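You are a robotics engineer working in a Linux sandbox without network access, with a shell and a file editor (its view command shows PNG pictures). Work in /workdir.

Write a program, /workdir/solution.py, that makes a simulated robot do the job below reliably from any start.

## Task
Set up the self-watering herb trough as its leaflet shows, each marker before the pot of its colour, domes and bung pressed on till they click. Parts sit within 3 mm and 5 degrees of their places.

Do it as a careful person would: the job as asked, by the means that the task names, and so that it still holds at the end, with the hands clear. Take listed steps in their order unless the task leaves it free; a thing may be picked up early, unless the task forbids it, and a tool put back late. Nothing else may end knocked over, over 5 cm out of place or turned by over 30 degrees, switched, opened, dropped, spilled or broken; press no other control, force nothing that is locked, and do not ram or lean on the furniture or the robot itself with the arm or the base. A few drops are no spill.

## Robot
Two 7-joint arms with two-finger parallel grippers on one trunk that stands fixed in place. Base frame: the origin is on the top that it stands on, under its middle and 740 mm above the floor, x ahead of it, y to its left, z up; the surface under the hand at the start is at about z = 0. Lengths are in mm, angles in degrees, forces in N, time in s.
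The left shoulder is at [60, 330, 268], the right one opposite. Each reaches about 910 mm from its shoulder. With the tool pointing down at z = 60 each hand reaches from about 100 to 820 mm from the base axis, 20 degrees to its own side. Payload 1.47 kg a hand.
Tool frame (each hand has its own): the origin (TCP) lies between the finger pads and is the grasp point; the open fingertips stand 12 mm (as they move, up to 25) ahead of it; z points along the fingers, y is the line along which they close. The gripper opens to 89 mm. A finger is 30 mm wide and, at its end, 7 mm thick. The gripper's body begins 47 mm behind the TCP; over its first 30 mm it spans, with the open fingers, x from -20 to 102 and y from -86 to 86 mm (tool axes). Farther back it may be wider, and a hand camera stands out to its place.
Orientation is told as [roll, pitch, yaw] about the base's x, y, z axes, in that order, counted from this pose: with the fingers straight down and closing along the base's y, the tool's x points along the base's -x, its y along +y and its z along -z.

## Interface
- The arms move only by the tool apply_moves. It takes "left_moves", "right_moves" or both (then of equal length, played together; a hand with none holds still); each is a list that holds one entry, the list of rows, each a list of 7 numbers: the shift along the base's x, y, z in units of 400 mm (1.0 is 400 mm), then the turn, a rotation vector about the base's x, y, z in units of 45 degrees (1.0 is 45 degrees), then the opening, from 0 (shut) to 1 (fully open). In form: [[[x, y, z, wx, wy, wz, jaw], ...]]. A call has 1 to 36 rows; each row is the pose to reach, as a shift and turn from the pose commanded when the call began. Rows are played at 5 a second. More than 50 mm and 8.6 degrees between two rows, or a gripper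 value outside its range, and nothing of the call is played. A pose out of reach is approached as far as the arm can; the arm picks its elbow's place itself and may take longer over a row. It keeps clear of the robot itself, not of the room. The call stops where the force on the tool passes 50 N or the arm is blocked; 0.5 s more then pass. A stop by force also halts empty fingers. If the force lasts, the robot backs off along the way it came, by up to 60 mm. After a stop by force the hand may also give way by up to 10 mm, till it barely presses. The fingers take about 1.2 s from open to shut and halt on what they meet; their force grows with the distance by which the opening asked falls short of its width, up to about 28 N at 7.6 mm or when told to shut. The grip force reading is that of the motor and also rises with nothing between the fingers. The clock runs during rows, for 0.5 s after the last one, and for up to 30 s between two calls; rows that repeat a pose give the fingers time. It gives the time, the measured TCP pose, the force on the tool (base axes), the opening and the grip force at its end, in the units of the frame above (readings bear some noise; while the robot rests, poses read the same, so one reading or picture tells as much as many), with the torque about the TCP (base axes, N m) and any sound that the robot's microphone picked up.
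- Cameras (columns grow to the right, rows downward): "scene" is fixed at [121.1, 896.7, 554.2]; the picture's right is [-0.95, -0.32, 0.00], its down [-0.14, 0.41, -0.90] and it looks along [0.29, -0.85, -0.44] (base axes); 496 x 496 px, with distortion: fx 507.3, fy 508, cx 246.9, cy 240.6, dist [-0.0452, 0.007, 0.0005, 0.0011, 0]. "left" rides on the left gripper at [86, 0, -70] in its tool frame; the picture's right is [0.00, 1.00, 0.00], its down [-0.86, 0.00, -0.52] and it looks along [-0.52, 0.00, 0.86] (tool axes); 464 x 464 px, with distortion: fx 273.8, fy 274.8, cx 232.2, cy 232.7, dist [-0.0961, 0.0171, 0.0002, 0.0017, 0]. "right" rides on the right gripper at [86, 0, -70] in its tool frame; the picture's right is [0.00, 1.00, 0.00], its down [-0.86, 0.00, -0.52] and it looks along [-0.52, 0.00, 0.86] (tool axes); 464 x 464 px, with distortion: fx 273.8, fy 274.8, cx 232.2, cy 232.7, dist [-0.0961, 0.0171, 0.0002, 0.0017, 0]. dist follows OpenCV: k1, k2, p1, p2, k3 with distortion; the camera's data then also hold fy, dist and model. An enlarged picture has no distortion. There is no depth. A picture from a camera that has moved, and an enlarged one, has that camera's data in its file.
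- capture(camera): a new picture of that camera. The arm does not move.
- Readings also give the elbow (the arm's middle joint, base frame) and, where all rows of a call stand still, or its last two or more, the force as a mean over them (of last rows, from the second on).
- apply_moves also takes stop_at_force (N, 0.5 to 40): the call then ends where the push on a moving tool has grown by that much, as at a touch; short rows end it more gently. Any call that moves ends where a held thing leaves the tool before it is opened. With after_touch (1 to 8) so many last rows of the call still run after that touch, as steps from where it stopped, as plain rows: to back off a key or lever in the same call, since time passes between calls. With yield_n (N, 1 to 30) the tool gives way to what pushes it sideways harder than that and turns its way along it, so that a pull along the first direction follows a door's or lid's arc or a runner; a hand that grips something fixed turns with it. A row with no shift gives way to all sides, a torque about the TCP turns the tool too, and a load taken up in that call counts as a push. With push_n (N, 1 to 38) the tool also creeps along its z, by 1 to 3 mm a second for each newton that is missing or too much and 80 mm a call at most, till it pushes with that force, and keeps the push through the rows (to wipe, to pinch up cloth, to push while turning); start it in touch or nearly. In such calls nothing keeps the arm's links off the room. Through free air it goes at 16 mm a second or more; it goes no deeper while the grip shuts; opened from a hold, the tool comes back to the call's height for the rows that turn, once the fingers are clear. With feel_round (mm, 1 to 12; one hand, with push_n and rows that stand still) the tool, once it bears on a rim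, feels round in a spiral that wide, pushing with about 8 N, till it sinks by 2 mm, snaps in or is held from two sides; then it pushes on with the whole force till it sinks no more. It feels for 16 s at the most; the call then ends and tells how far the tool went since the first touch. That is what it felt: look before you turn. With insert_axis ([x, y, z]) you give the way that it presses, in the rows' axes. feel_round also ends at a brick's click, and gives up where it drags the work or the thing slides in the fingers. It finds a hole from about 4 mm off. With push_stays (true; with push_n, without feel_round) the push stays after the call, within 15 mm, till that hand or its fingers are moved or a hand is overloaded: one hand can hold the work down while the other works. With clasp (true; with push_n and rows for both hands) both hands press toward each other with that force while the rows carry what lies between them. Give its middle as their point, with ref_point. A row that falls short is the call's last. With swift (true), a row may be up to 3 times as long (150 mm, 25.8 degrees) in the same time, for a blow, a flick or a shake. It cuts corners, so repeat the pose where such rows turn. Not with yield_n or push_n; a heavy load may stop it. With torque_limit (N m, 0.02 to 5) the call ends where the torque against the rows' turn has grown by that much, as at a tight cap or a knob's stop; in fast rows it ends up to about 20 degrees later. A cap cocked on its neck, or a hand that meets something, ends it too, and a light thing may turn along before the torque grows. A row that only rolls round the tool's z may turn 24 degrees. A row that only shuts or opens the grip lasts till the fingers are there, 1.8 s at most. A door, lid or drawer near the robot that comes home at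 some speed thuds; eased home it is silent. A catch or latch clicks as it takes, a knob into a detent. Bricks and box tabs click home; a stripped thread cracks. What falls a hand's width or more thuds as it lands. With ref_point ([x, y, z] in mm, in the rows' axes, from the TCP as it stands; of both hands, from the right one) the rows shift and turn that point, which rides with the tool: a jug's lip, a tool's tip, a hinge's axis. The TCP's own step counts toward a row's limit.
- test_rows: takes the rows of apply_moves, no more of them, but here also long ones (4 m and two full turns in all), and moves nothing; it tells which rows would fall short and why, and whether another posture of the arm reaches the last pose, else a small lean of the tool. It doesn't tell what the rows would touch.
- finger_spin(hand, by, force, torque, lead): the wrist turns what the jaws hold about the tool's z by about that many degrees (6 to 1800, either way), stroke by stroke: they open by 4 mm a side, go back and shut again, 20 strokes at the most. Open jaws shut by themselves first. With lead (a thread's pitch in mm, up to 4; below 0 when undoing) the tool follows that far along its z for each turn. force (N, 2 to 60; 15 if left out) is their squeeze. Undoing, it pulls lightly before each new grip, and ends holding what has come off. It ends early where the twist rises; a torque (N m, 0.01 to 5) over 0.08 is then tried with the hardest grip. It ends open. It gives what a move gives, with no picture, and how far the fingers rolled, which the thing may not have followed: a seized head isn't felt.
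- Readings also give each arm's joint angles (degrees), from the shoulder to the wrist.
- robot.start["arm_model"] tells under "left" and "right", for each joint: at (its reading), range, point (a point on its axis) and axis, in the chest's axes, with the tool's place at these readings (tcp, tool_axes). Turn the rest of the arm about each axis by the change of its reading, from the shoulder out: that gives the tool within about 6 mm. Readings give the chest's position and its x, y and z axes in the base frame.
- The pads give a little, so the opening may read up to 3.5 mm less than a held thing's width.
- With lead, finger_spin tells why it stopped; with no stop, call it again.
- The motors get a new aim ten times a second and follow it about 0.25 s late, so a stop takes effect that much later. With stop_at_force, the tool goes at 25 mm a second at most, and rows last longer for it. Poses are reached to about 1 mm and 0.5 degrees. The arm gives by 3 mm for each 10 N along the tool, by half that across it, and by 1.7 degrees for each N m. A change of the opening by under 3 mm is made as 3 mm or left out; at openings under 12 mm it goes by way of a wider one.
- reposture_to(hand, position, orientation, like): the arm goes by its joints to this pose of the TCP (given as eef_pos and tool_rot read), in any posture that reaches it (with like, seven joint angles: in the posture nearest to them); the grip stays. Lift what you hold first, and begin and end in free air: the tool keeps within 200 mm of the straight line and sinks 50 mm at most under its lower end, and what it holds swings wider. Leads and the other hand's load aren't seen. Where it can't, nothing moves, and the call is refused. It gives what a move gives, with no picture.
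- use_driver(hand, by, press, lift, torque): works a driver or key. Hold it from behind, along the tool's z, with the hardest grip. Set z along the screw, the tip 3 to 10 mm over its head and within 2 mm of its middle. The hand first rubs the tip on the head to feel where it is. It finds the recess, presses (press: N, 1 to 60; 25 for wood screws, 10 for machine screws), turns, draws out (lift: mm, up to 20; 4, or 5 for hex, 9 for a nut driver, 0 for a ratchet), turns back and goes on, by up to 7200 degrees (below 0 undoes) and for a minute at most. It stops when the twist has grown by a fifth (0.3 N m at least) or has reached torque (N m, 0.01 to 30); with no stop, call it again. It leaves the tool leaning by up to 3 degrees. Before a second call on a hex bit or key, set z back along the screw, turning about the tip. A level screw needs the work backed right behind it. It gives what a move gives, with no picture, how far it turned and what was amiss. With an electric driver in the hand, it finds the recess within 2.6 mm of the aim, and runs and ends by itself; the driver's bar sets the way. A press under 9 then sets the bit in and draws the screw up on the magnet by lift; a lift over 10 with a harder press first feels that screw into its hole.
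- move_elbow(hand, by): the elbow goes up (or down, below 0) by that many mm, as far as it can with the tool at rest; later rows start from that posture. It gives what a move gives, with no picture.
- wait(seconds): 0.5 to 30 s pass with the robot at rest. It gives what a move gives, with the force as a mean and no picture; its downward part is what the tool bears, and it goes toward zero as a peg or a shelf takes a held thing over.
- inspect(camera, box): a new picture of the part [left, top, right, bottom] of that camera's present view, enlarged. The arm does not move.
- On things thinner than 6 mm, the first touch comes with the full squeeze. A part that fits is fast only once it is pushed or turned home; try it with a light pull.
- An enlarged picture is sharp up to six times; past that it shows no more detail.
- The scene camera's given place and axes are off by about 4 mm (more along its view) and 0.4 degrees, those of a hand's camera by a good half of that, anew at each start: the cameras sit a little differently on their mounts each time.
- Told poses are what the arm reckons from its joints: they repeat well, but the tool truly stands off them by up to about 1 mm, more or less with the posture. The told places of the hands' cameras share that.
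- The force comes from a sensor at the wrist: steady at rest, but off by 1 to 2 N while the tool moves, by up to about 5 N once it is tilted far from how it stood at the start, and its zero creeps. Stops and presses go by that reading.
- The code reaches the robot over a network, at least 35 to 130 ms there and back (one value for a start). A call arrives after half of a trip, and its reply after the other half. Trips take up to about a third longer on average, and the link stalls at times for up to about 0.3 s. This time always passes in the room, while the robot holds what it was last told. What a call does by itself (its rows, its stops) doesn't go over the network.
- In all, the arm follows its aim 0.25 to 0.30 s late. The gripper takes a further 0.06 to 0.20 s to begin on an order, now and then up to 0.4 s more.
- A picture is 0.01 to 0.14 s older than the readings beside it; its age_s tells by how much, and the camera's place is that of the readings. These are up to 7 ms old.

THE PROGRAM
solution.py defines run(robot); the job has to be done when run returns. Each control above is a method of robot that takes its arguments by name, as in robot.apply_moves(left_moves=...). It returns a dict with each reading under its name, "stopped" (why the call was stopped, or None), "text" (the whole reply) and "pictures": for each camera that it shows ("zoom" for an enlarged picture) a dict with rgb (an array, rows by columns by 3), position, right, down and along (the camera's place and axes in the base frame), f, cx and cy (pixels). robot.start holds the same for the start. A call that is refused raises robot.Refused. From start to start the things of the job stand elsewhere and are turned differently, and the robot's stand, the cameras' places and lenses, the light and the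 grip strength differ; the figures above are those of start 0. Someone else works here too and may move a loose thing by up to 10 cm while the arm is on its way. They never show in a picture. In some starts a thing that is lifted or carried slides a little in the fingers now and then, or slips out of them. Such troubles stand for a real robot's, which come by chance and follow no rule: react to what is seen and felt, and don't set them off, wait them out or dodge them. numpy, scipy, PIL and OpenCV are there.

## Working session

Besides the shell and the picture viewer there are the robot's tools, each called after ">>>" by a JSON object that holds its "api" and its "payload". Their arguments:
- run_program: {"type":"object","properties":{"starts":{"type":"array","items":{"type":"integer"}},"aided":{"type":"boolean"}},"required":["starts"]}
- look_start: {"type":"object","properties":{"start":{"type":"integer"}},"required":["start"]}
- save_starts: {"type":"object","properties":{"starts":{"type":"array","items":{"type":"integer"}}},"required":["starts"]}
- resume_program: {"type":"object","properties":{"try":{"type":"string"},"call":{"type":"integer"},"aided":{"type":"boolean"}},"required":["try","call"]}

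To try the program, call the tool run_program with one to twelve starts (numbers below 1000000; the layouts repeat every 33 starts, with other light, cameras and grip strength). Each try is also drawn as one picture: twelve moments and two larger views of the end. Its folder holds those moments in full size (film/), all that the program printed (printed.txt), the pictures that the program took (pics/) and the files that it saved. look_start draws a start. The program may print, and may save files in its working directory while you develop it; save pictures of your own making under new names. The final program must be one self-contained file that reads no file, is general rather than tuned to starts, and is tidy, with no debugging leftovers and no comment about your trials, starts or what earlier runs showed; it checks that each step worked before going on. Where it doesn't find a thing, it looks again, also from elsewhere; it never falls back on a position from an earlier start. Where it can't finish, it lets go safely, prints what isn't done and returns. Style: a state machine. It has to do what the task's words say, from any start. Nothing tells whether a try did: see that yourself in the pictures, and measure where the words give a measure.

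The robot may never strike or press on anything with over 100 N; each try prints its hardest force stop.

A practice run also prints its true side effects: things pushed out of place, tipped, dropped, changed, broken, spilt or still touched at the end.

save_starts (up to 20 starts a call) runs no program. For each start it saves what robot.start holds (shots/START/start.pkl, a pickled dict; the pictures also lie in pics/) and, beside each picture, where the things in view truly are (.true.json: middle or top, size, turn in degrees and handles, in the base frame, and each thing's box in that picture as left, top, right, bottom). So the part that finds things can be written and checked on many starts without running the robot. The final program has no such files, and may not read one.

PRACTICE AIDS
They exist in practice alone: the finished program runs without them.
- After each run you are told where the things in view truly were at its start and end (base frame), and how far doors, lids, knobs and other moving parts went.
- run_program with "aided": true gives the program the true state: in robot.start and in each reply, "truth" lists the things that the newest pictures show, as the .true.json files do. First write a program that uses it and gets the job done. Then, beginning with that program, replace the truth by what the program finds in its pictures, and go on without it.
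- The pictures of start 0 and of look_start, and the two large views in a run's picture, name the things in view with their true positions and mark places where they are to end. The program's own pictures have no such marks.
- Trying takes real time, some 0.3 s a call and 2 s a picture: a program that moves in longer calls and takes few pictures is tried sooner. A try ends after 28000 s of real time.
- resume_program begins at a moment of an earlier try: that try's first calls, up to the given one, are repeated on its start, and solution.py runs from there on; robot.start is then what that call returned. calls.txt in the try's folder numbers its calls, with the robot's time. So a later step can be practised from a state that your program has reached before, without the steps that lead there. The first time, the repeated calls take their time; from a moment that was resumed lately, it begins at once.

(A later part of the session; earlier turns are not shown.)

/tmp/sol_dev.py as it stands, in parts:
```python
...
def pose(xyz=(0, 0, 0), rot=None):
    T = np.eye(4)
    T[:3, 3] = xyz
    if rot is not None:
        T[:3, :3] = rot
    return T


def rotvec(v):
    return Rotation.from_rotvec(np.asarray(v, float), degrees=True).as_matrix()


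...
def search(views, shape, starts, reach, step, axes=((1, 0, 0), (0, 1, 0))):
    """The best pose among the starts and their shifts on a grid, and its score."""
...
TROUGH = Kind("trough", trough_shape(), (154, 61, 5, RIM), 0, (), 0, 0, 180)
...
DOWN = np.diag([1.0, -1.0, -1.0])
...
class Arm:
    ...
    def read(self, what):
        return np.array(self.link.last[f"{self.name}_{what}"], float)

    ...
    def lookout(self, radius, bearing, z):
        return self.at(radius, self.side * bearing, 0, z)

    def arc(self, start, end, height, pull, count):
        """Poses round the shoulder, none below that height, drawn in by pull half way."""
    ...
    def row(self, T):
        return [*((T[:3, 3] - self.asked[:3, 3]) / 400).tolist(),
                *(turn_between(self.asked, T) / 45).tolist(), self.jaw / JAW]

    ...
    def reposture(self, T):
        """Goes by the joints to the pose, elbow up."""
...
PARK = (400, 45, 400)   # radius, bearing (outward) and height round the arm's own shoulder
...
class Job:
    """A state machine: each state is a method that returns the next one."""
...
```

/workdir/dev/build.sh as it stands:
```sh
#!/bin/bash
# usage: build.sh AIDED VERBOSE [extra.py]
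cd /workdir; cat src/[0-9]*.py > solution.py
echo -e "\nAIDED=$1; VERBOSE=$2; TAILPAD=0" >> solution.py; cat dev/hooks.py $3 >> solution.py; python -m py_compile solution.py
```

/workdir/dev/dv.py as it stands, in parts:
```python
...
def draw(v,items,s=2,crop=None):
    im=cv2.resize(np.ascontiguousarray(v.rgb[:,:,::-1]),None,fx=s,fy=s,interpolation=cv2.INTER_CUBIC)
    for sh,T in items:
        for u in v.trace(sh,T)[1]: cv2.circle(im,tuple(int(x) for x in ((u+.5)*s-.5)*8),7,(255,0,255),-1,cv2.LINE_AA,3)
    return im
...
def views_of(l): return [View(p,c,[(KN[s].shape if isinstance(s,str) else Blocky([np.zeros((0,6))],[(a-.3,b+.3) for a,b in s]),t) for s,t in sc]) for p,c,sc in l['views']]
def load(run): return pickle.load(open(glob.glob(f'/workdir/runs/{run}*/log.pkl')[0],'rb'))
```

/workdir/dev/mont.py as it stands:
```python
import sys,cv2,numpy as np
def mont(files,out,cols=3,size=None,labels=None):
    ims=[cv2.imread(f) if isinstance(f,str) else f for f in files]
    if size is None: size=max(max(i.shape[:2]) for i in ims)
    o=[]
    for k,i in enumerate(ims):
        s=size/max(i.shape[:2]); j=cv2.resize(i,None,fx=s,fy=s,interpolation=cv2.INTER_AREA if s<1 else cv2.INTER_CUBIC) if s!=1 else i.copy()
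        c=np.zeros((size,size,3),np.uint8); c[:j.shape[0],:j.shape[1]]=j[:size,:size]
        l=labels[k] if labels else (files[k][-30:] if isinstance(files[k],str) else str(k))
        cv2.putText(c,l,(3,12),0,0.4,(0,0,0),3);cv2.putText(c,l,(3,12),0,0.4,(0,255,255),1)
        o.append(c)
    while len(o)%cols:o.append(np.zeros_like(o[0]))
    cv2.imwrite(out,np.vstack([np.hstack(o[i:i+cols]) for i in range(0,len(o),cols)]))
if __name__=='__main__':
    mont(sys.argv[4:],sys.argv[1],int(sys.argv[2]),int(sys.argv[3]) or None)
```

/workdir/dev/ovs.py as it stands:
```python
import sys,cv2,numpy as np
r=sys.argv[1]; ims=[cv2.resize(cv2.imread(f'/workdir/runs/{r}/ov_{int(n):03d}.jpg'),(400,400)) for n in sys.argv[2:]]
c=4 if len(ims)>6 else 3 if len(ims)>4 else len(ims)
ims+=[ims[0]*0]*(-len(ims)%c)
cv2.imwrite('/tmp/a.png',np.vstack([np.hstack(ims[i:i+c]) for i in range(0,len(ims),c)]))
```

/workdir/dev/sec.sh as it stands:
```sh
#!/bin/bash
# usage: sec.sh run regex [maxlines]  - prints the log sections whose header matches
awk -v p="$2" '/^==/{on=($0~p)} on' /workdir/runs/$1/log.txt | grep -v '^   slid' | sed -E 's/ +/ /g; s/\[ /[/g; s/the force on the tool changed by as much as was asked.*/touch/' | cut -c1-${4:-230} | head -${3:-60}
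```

```bash
cd /workdir; python - <<'E'
import cv2,glob,numpy as np
ims=[cv2.imread(f) for f in (sorted(glob.glob('runs/016_start108/film/*'))[-2],sorted(glob.glob('runs/016_start105/film/*'))[5],sorted(glob.glob('runs/016_start111/film/*'))[7])]
cv2.imwrite('/tmp/a.png',np.hstack([cv2.resize(i,(496,496)) for i in ims]))
import pickle
P=np.array([pickle.load(open(f'shots/{i}/start.pkl','rb'))['pictures']['scene']['position'] for i in range(33)]).round()
print(P.astype(int).tolist())
E
```

```text
[[121, 897, 554], [74, -814, 691], [-787, -1095, 1346], [81, 408, 1144], [-41, 11, 1459], [-92, -11, 785], [-106, -18, 781], [52, -1, 1145], [127, 918, 478], [-35, 326, 1179], [-421, -1233, 1466], [38, -807, 677], [-13, 62, 1120], [86, -41, 1190], [-42, -1100, 1044], [-824, 1238, 1147], [-95, -561, 1424], [-195, 542, 1016], [-727, 2061, 1291], [90, -305, 1171], [-84, 174, 1104], [-99, -7, 785], [4, -178, 1187], [-54, -573, 1436], [60, -1211, 337], [-35, 140, 1125], [-92, -10, 792], [-231, -360, 1499], [-79, -65, 1133], [-357, -1009, 1573], [20, 337, 1182], [-49, 139, 1127], [103, -990, 741]]
```

View /tmp/a.png

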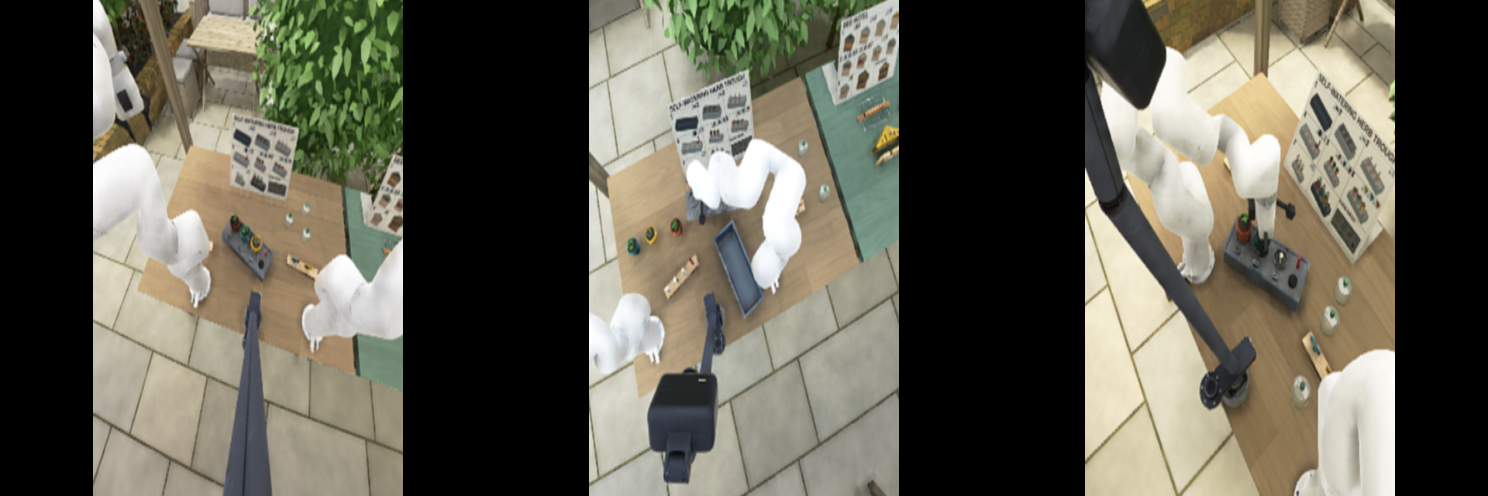

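```bash
cd /workdir; cat > /tmp/x1.py <<'E'

def run(robot):
    job=Job(robot); L,R=job.arms
    for a in (L,R): a.reposture(a.lookout(*PARK))
    for idle,work in ((L,R),(R,L)):
        work.reposture(work.lookout(450,-25,300))
        for park in ((400,45,400),(400,75,400),(480,75,400),(400,100,400),(400,125,400)):
            idle.reposture(idle.lookout(*park)); out=[]
            for ang in (10,35,60):
                for facing in (180,0):
                    res=[]
                    for z in (70,190):
                        b=-idle.side*ang; d=rotvec((0,0,b))[:,0]
                        def P(r): return pose((*(idle.shoulder+d*r)[:2],z),rotvec((0,0,b+facing))@DOWN)
                        rs=np.arange(330,90,-10)
                        way=work.arc(work.asked,P(330),z,0,8)+[P(r) for r in rs]
                        t=robot.test_rows(**{work.name+'_moves':[[work.row(T) for T in way]]})['text']
                        m=re.search(r'row (\d+): ([a-z ]+)',t)
                        res.append(f"{rs[max(0,int(m[1])-9)]}{'' if 'other' in m[2] else '*'}" if m else 'ok')
                    out.append(f"a{ang}f{facing}:"+'/'.join(res))
            print(idle.name,park,*out)
        print(t[:400])
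        idle.reposture(idle.lookout(*PARK)); work.reposture(work.lookout(*PARK))
E
dev/build.sh 1 0 /tmp/x1.py
```

```text
(no output)
```

>>> {"api": "run_program", "payload": {"starts": [4]}}

```text
start 4: the program ran to its end; ended at 45 s after 138 calls; force stops 0; side effects: none; picture: runs/020_start4/film.png
truly, at the start (base frame, mm): stoneware trough middle [246.0, -204.0, 27.0], turned 92.0 degrees; trough deck middle [433.0, -237.0, 10.0], turned -104.0 degrees; wick stick middle [216.0, 140.0, 39.0], turned -61.0 degrees; basil seedling pot middle [560.0, 140.0, 38.0], turned -53.0 degrees; basil marker middle [256.0, -633.0, 29.0], turned -99.0 degrees; wick stick middle [240.0, 96.0, 39.0], turned -61.0 degrees; mint seedling pot middle [393.0, 9.0, 38.0], turned 158.0 degrees; mint marker middle [282.0, -475.0, 29.0], turned -99.0 degrees; wick stick middle [264.0, 52.0, 39.0], turned -61.0 degrees; thyme seedling pot middle [405.0, 176.0, 38.0], turned -170.0 degrees; thyme marker middle [269.0, -554.0, 29.0], turned -99.0 degrees; level float middle [289.0, 8.0, 48.0], turned -61.0 degrees; seedling dome middle [143.0, -559.0, 32.0], turned 56.0 degrees; seedling dome middle [370.0, -601.0, 32.0], turned -117.0 degrees; seedling dome middle [556.0, -590.0, 32.0], turned 177.0 degrees; filler bung middle [430.0, -511.0, 11.0], turned 160.0 degrees
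truly, at the end (base frame, mm): stoneware trough middle [246.0, -204.0, 27.0], turned 92.0 degrees; trough deck middle [433.0, -237.0, 10.0], turned -104.0 degrees; wick stick middle [216.0, 140.0, 39.0], turned -61.0 degrees; basil seedling pot middle [560.0, 140.0, 38.0], turned -53.0 degrees; basil marker middle [256.0, -633.0, 29.0], turned -99.0 degrees; wick stick middle [240.0, 96.0, 39.0], turned -61.0 degrees; mint seedling pot middle [393.0, 9.0, 38.0], turned 158.0 degrees; mint marker middle [282.0, -475.0, 29.0], turned -99.0 degrees; wick stick middle [264.0, 52.0, 39.0], turned -61.0 degrees; thyme seedling pot middle [405.0, 176.0, 38.0], turned -170.0 degrees; thyme marker middle [269.0, -554.0, 29.0], turned -99.0 degrees; level float middle [289.0, 8.0, 48.0], turned -61.0 degrees; seedling dome middle [143.0, -559.0, 32.0], turned 56.0 degrees; seedling dome middle [370.0, -601.0, 32.0], turned -117.0 degrees; seedling dome middle [556.0, -590.0, 32.0], turned 177.0 degrees; filler bung middle [430.0, -511.0, 11.0], turned 160.0 degrees
left (400, 45, 400) a10f180:170*/200 a10f0:150/150 a35f180:170/240 a35f0:160/180 a60f180:170/240 a60f0:170/190
left (400, 75, 400) a10f180:170/240 a10f0:180/190 a35f180:170/230 a35f0:160/190 a60f180:160*/190 a60f0:150/160
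left (480, 75, 400) a10f180:170/240 a10f0:180/190 a35f180:170*/230 a35f0:160/180 a60f180:160*/190 a60f0:130/140
left (400, 100, 400) a10f180:170/240 a10f0:170/190 a35f180:170*/200 a35f0:160/160 a60f180:160*/170 a60f0:130/140
left (400, 125, 400) a10f180:170*/200 a10f0:160/160 a35f180:170*/170 a35f0:140/140 a60f180:160*/170 a60f0:120/120
right hand would fall short: row 30, 31, 32 (row 30: the arm would meet the other arm; short by 11.0 mm and 0.0 degrees; no clear posture reaches the last pose from here; it does with the tool turned by [8.0, 29.0, 0.0] degrees about the base axes)
right (400, 45, 400) a10f180:170*/200 a10f0:150/150 a35f180:170/240 a35f0:160/180 a60f180:170/240 a60f0:170/190
right (400, 75, 400) a10f180:170/240 a10f0:180/190 a35f180:170/230 a35f0:160/190 a60f180:160*/190 a60f0:150/160
right (480, 75, 400) a10f180:170/240 a10f0:180/190 a35f180:170*/230 a35f0:160/180 a60f180:160*/190 a60f0:130/140
right (400, 100, 400) a10f180:170/240 a10f0:170/190 a35f180:170*/200 a35f0:160/160 a60f180:160*/170 a60f0:130/140
right (400, 125, 400) a10f180:170*/200 a10f0:160/160 a35f180:170*/170 a35f0:140/140 a60f180:160*/170 a60f0:120/120
left hand would fall short: row 30, 31, 32 (row 30: the arm would meet the other arm; short by 11.0 mm and 0.0 degrees; no clear posture reaches the last pose from here; it does with the tool turned by [-29.0, -8.0, 0.0] degrees about the base axes)
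```

```bash
cd /workdir; dev/sec.sh 016_start106 'wick' 70 200 | tail -n +10 | grep -v "held" | head -42
```

```text
 in [0.1 -1.8 -1.3]
 sight wick #12 at [162.7 121.3 8.8] d [0.5 -0.2 -0.1] [1.5 0.1 -0. ] sc 0.74 sh 0.85 TRUE err [0.6 0.3 0.3] tilt 0.1/0
 off [0.7 -1.6 -0.1]
== wick t=128.3 left cost 0.82 w 14 lean 10 polar [166. 19. -4.] [310. -68. 2.] q [19. -48. 43. 159. 30. 72. -30.]
 sight wick #13 at [212.6 381.2 5. ] d [-0.5 -1. -0. ] [0.1 0.3 -0. ] sc 0.74 sh 0.90 TRUE err [-1.3 1.1 -0.5] tilt 0.3/0
 l 143.4 n1 {'stop_at_force': 8} err [-0.2 -0.2 0.2] [-0. 0. -0.] F [-0.2 -0.1 0. ] op 29.7 0.1
 sight deck #15 at [163.5 20.4 44.7] d [0. 2. 4.7] [-0.9 -0.1 0.1] sc 0.88 sh 0.79 TRUE err [0.4 2.5 -2.3] tilt 0.9/3
 sight deck #18 at [163.8 22.8 40. ] d [0.3 3. -0. ] [-0.1 -0.6 0.2] sc 0.54 sh 0.56 TRUE err [0.7 4.8 -7. ] tilt 0.6/3
 l 156.4 n22 {'stop_at_force': 11} err [0.1 -0.6 48.4] [0.1 -0.3 -0.1] F [0.3 0.3 0.7] op 14.0 20.1 stopped in row 6 (left hand): touch
 in [0.5 -0.5 44.4]
 l 173.6 n1 {'push_n': 10, 'feel_round': 3, 'insert_axis': [0, 0, -1]} err [0.9 2.1 -2.4] [-0.4 0.1 0.8] F [-1.6 -1.5 9.1] op 13.7 19.7 the left tool went since the first touch: [0.4, 2.0, -2.3]
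 in [1.1 1. 41.9]
 >>> insert -> check_grip t=175.0
 >>> check_grip -> carry t=176.2
 sight deck #19 at [163.2 20.6 44.6] d [-1. -2. 4.6] [-1. -0.2 -0.3] sc 0.90 sh 0.81 TRUE err [0.2 1.8 -2.4] tilt 1.0/3
 sight deck #22 at [163. 23.2 40.1] d [-0.4 3.2 0.1] [-0.1 -0.5 0.4] sc 0.57 sh 0.55 TRUE err [-0.1 4.2 -6.9] tilt 0.5/3
 l 185.3 n22 {'stop_at_force': 11} err [0.5 -1.1 2.4] [-0.2 0.2 -0. ] F [-1.3 1.6 6.6] op 13.7 19.6
 in [0.2 -1.3 -1.6]
 sight wick #23 at [174.4 47.5 8.2] d [1. -1.6 0. ] [0.5 0.4 -0. ] sc 0.67 sh 0.90 TRUE err [1.4 0.2 -0.3] tilt 0.4/0
 off [1.4 -2. 0. ]
== wick t=188.9 left cost 0.86 w 14 lean 10 polar [175. 3. 27.] [383. -71. 5.] q [12. -30. 54. 147. 25. 65. -20.]
 sight wick #24 at [231. 334.7 5. ] d [-0. -1.7 0. ] [0.1 0.3 0. ] sc 0.76 sh 0.90 TRUE err [-0.8 1.6 -0.5] tilt 0.3/0
 l 203.0 n1 {'stop_at_force': 8} err [-0.2 -0.3 0.3] [-0. -0.1 0.1] F [-0.1 0.1 0. ] op 30.0 0.1
 sight deck #26 at [163.6 26.4 41.4] d [0.3 3.3 1.4] [0.1 -0.6 -0.1] sc 0.59 sh 0.53 TRUE err [0.5 5.4 -5.6] tilt 0.6/3
 sight deck #29 at [163.6 26.4 42.8] d [-0.4 -0.1 2.8] [0.2 -0.3 -0.6] sc 0.51 sh 0.51 TRUE err [0.6 5.4 -4.2] tilt 0.4/3
 l 215.9 n21 {'stop_at_force': 11} err [0.3 -0.9 49.4] [0.2 -0.2 0.1] F [-0.2 0. 0.7] op 13.7 19.1 stopped in row 5 (left hand): touch
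 in [0.6 -0.7 45.4]
 l 233.1 n1 {'push_n': 10, 'feel_round': 3, 'insert_axis': [0, 0, -1]} err [2.5 1. -2.4] [-0.1 0.3 0.3] F [-1.8 1.2 8.2] op 14.0 19.3 the left tool went since the first touch: [2.3, 1.2, -2.3]
 in [2.7 0.1 43. ]
 >>> insert -> check_grip t=234.3
 >>> check_grip -> carry t=235.5
 sight deck #30 at [162.8 26.5 41.9] d [-1. -0. 1.9] [0.2 -0.6 0.2] sc 0.61 sh 0.55 TRUE err [0.7 4.5 -5.1] tilt 0.6/3
 sight deck #33 at [162.5 26.6 42.5] d [-0.7 -0.1 2.5] [-0.3 -0.4 0. ] sc 0.58 sh 0.56 TRUE err [0.4 4.6 -4.5] tilt 0.5/3
 l 240.8 n21 {'stop_at_force': 11} err [-0.1 -1.6 47.9] [0.2 -0.1 -0.3] F [-0.2 -0.2 0.9] op 14.0 19.5 stopped in row 5 (left hand): touch
 in [-0. -1.3 44. ]
 l 251.2 n1 {'push_n': 10, 'feel_round': 3, 'insert_axis': [0, 0, -1]} err [-1.2 -4.2 -49.3] [1.4 -0.5 0.1] F [-0.1 0.5 0.9] op 14.0 19.1 the left tool went since the first touch: [-1.5, -4.2, -49.5] 
 in [-0.6 -3.6 -5.2]
 sight wick #34 at [184.9 -30.1 10.4] d [0.5 -5.1 -0.6] [2.7 0. -0. ] sc 0.75 sh 0.90 TRUE err [1.7 -1.4 1.8] tilt 2.4/3
 off [0.5 -7.5 -0.6]
 >>> verify -> choose t=254.4
== wick t=261.6 right cost 0.49 w 14 lean -0 polar [322. 67. 1.] [330. 68. 0.] q [-41. -14. -4. 103. -1. 91. 1.]
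 sight wick #35 at [183.9 -27.1 9.9] d [-1. 3. -0.5] [-0. 0.3 0. ] sc 0.78 sh 0.91 TRUE err [0.8 1.5 1.4] tilt 2.4/3
```

```bash
cd /workdir; dev/sec.sh 016_start106 'deck' 70 200 | tail -n 7;  dev/sec.sh 016_start106 'wick' 10 200| grep -v held;  dev/sec.sh 016_start106 'float|bung' 20 200| grep "sight deck"; python dev/ovs.py 016_start106 5 8 12 15
```

```text
 sight trough #2 at [163.2 19.3 3.4] d [0.2 -5.5 3.4] [-0. -0.1 -0.2] sc 0.86 sh 0.91 TRUE err [1.1 -3.7 2.9] tilt 0.1/0
 held deck #3 at [163.3 24.6 107.7] d [-1.2 -0.5 -0.5] [0.4 -0.4 0.1] sc 0.84 sh 0.89 TRUE err [0.4 0.6 -1.3] tilt 0.3/1
 held deck #4 at [162.5 19.3 64. ] d [-1.2 -0.5 -0.5] [0.4 -0.4 0.1] sc 0.88 sh 0.90 TRUE err [0.5 0.3 -1. ] tilt 0.2/1
 l 84.9 n11 {'stop_at_force': 11} err [0.2 -0.6 5.3] [-1.1 -0.4 -0.1] F [-0.3 0.4 -0.6] op 52.1 16.7 stopped in row 11 (left hand): touch
 in [0.4 -1.2 1.7]
 sight deck #5 at [164.4 18.5 44.4] d [1.3 -0.8 1. ] [-1.4 -0.2 0.4] sc 0.86 sh 0.69 TRUE err [1.4 0.8 -2.7] tilt 1.4/3
 off [1.1 -0.5 0.4]
== wick t=88.3 left cost 0.78 w 14 lean 10 polar [171. 36. -6.] [236. -64. -3.] q [28. -33. 40. 156. 27. 53. -110.]
 sight wick #6 at [193.9 427.6 5. ] d [-0.6 -0.5 -0. ] [0. 0.4 0. ] sc 0.74 sh 0.90 TRUE err [-1.8 1.5 -0.5] tilt 0.4/0
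 l 108.2 n1 {'stop_at_force': 8} err [-0. -0.3 0.1] [-0.1 0. 0.3] F [0.2 -0.3 0. ] op 30.0 0.0
 sight deck #8 at [163.3 20.3 42.2] d [-1.3 2.7 2.2] [-0.8 -0.2 -0.3] sc 0.87 sh 0.91 TRUE err [0.3 2.4 -4.8] tilt 0.8/3
 sight deck #11 at [163.3 19.4 43.6] d [-0.1 -0.3 3.6] [-1.5 -0.2 0.1] sc 0.86 sh 0.86 TRUE err [0.3 1.7 -3.4] tilt 1.5/3
 l 124.8 n21 {'stop_at_force': 11} err [0.2 -1.9 2.7] [0. 0.1 -0. ] F [-0.8 1.4 8.3] op 13.7 24.2
 in [0.1 -1.8 -1.3]
 sight deck #44 at [162.9 23. 40.8] d [1.8 0. 0.8] [0.2 0.1 0.2] sc 0.94 sh 0.91 TRUE err [2. -0. 0.8] tilt 0.2/0
 sight deck #47 at [162.8 23.1 39.8] d [-0.1 -0. -0.2] [0.2 -0.1 -0.1] sc 0.78 sh 0.85 TRUE err [1.8 0.1 -0.2] tilt 0.3/0
 sight deck #51 at [161.4 23.1 39.4] d [-1.4 -0.2 -0.6] [0.1 0.4 -0.1] sc 0.96 sh 0.97 TRUE err [0.5 0. -0.6] tilt 0.4/0
```

View /tmp/a.png

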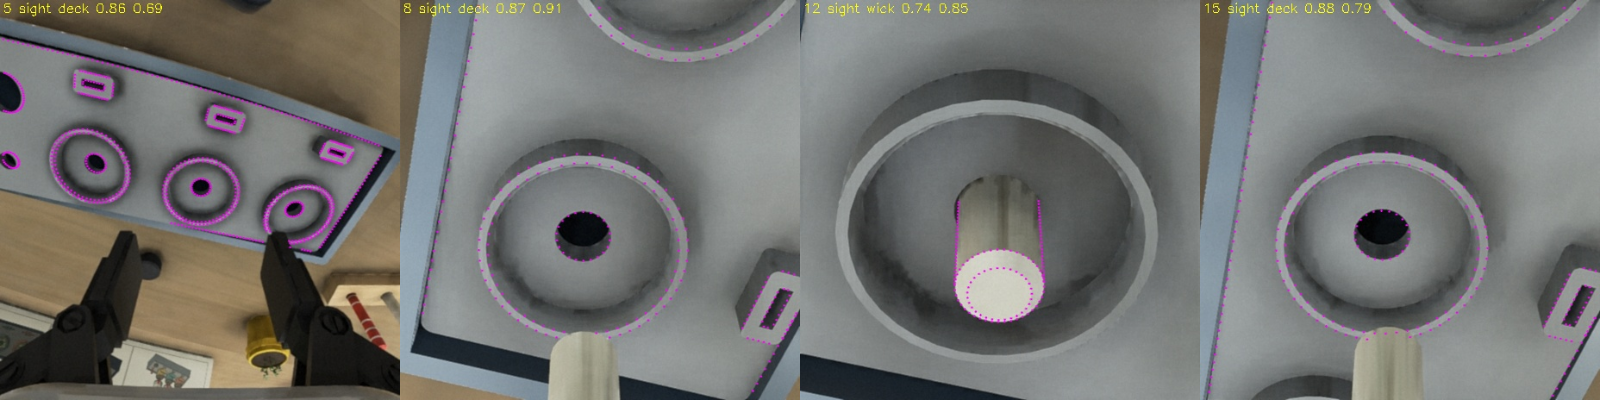

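```bash
cd /workdir; grep -h "sight trough" runs/016*/log.txt | sed -E 's/ +/ /g' | cut -c1-150; cat > /tmp/m3.py <<'E'
exec(open('/workdir/dev/dv.py').read())
ims=[]
for r in ('016_start106','016_start105'):
    l=[l for l in load(r) if l.get('kind')=='trough'][0]; v=views_of(l)[0]; ims.append(draw(v,[(TROUGH.shape,l['T'])],s=2))
cv2.imwrite('/tmp/a.png',np.hstack(ims))
E
python /tmp/m3.py
```

```text
 sight trough #3 at [197. -80.2 -1.6] d [ 0.6 1. -1.6] [-0. -0.2 0. ] sc 0.87 sh 0.95 TRUE err [ 0.9 0.8 -2.1] tilt 0.2/0
 sight trough #2 at [ 246.6 -203.6 -0.8] d [ 0.4 0.6 -0.8] [-0. -0.2 0. ] sc 0.81 sh 0.96 TRUE err [ 0.5 0.4 -1.3] tilt 0.2/0
 sight trough #2 at [177.3 -53.5 -1.2] d [ 0.3 -0.1 -1.2] [-0. -0.1 0. ] sc 0.78 sh 0.97 TRUE err [ 0.3 0.6 -1.7] tilt 0.1/0
 sight trough #2 at [ 113.3 -168.7 -1.9] d [ 4.3 0.4 -1.9] [-0.1 0. 0. ] sc 0.85 sh 0.94 TRUE err [ 4.4 0.3 -2.4] tilt 0.1/0
 sight trough #5 at [ 110.8 -175.2 -1.9] d [-2.6 -6.5 -1.9] [0. 0.1 0.4] sc 0.82 sh 0.92 TRUE err [ 2.8 -0.2 -2.4] tilt 0.1/0
 sight trough #8 at [ 109.4 -178.3 -1.1] d [-1.3 -3.1 -1.1] [-0.2 0. 0. ] sc 0.83 sh 0.96 TRUE err [ 2.5 0.7 -1.6] tilt 0.2/0
 sight trough #10 at [ 111.8 -177.8 -1.3] d [ 2.4 0.5 -1.3] [-0.1 0.1 -0. ] sc 0.86 sh 0.96 TRUE err [ 4.9 1.2 -1.8] tilt 0.2/0
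 sight trough #12 at [ 112.1 -177.8 -1.4] d [ 0.2 0. -1.4] [-0.1 0. 0. ] sc 0.84 sh 0.96 TRUE err [ 5.1 1.3 -1.9] tilt 0.1/0
 sight trough #2 at [163.2 19.3 3.4] d [ 0.2 -5.5 3.4] [-0. -0.1 -0.2] sc 0.86 sh 0.91 TRUE err [ 1.1 -3.7 2.9] tilt 0.1/0
 sight trough #2 at [255.9 88.3 -0.8] d [ 0.3 -0.9 -0.8] [-0.1 -0.1 -0.1] sc 0.79 sh 0.91 TRUE err [-0.2 0.3 -1.3] tilt 0.1/0
 sight trough #2 at [299.5 52.6 -1.1] d [-0.1 0.7 -1.1] [-0. -0.1 -0.1] sc 0.81 sh 0.89 TRUE err [-0.5 0.6 -1.6] tilt 0.1/0
 sight trough #2 at [264.2 163.5 0. ] d [0. 1. 0.] [0.1 0. 0. ] sc 0.93 sh 1.00 TRUE err [-0.8 0.5 -0.5] tilt 0.1/0
 sight trough #2 at [278.7 -32.1 -2.2] d [ 0.9 0.3 -2.2] [-0.1 -0.2 0.3] sc 0.85 sh 0.95 TRUE err [-0.4 -0. -2.7] tilt 0.2/0
 sight trough #2 at [ 271.3 -193.4 -2.1] d [-0.9 1.1 -2.1] [ 0.1 -0.1 -0.1] sc 0.82 sh 0.95 TRUE err [-0.7 1.5 -2.6] tilt 0.2/0
 sight trough #2 at [262.4 132.6 -1.1] d [-0.3 2.2 -1.1] [ 0. -0.1 -0.1] sc 0.84 sh 0.93 TRUE err [ 0.3 0.6 -1.6] tilt 0.1/0
 sight trough #2 at [ 242.2 -233.6 -2. ] d [ 1.4 -2.9 -2. ] [-0.1 -0.2 -0.1] sc 0.92 sh 0.95 TRUE err [ 1.1 -2.5 -2.5] tilt 0.2/0
```

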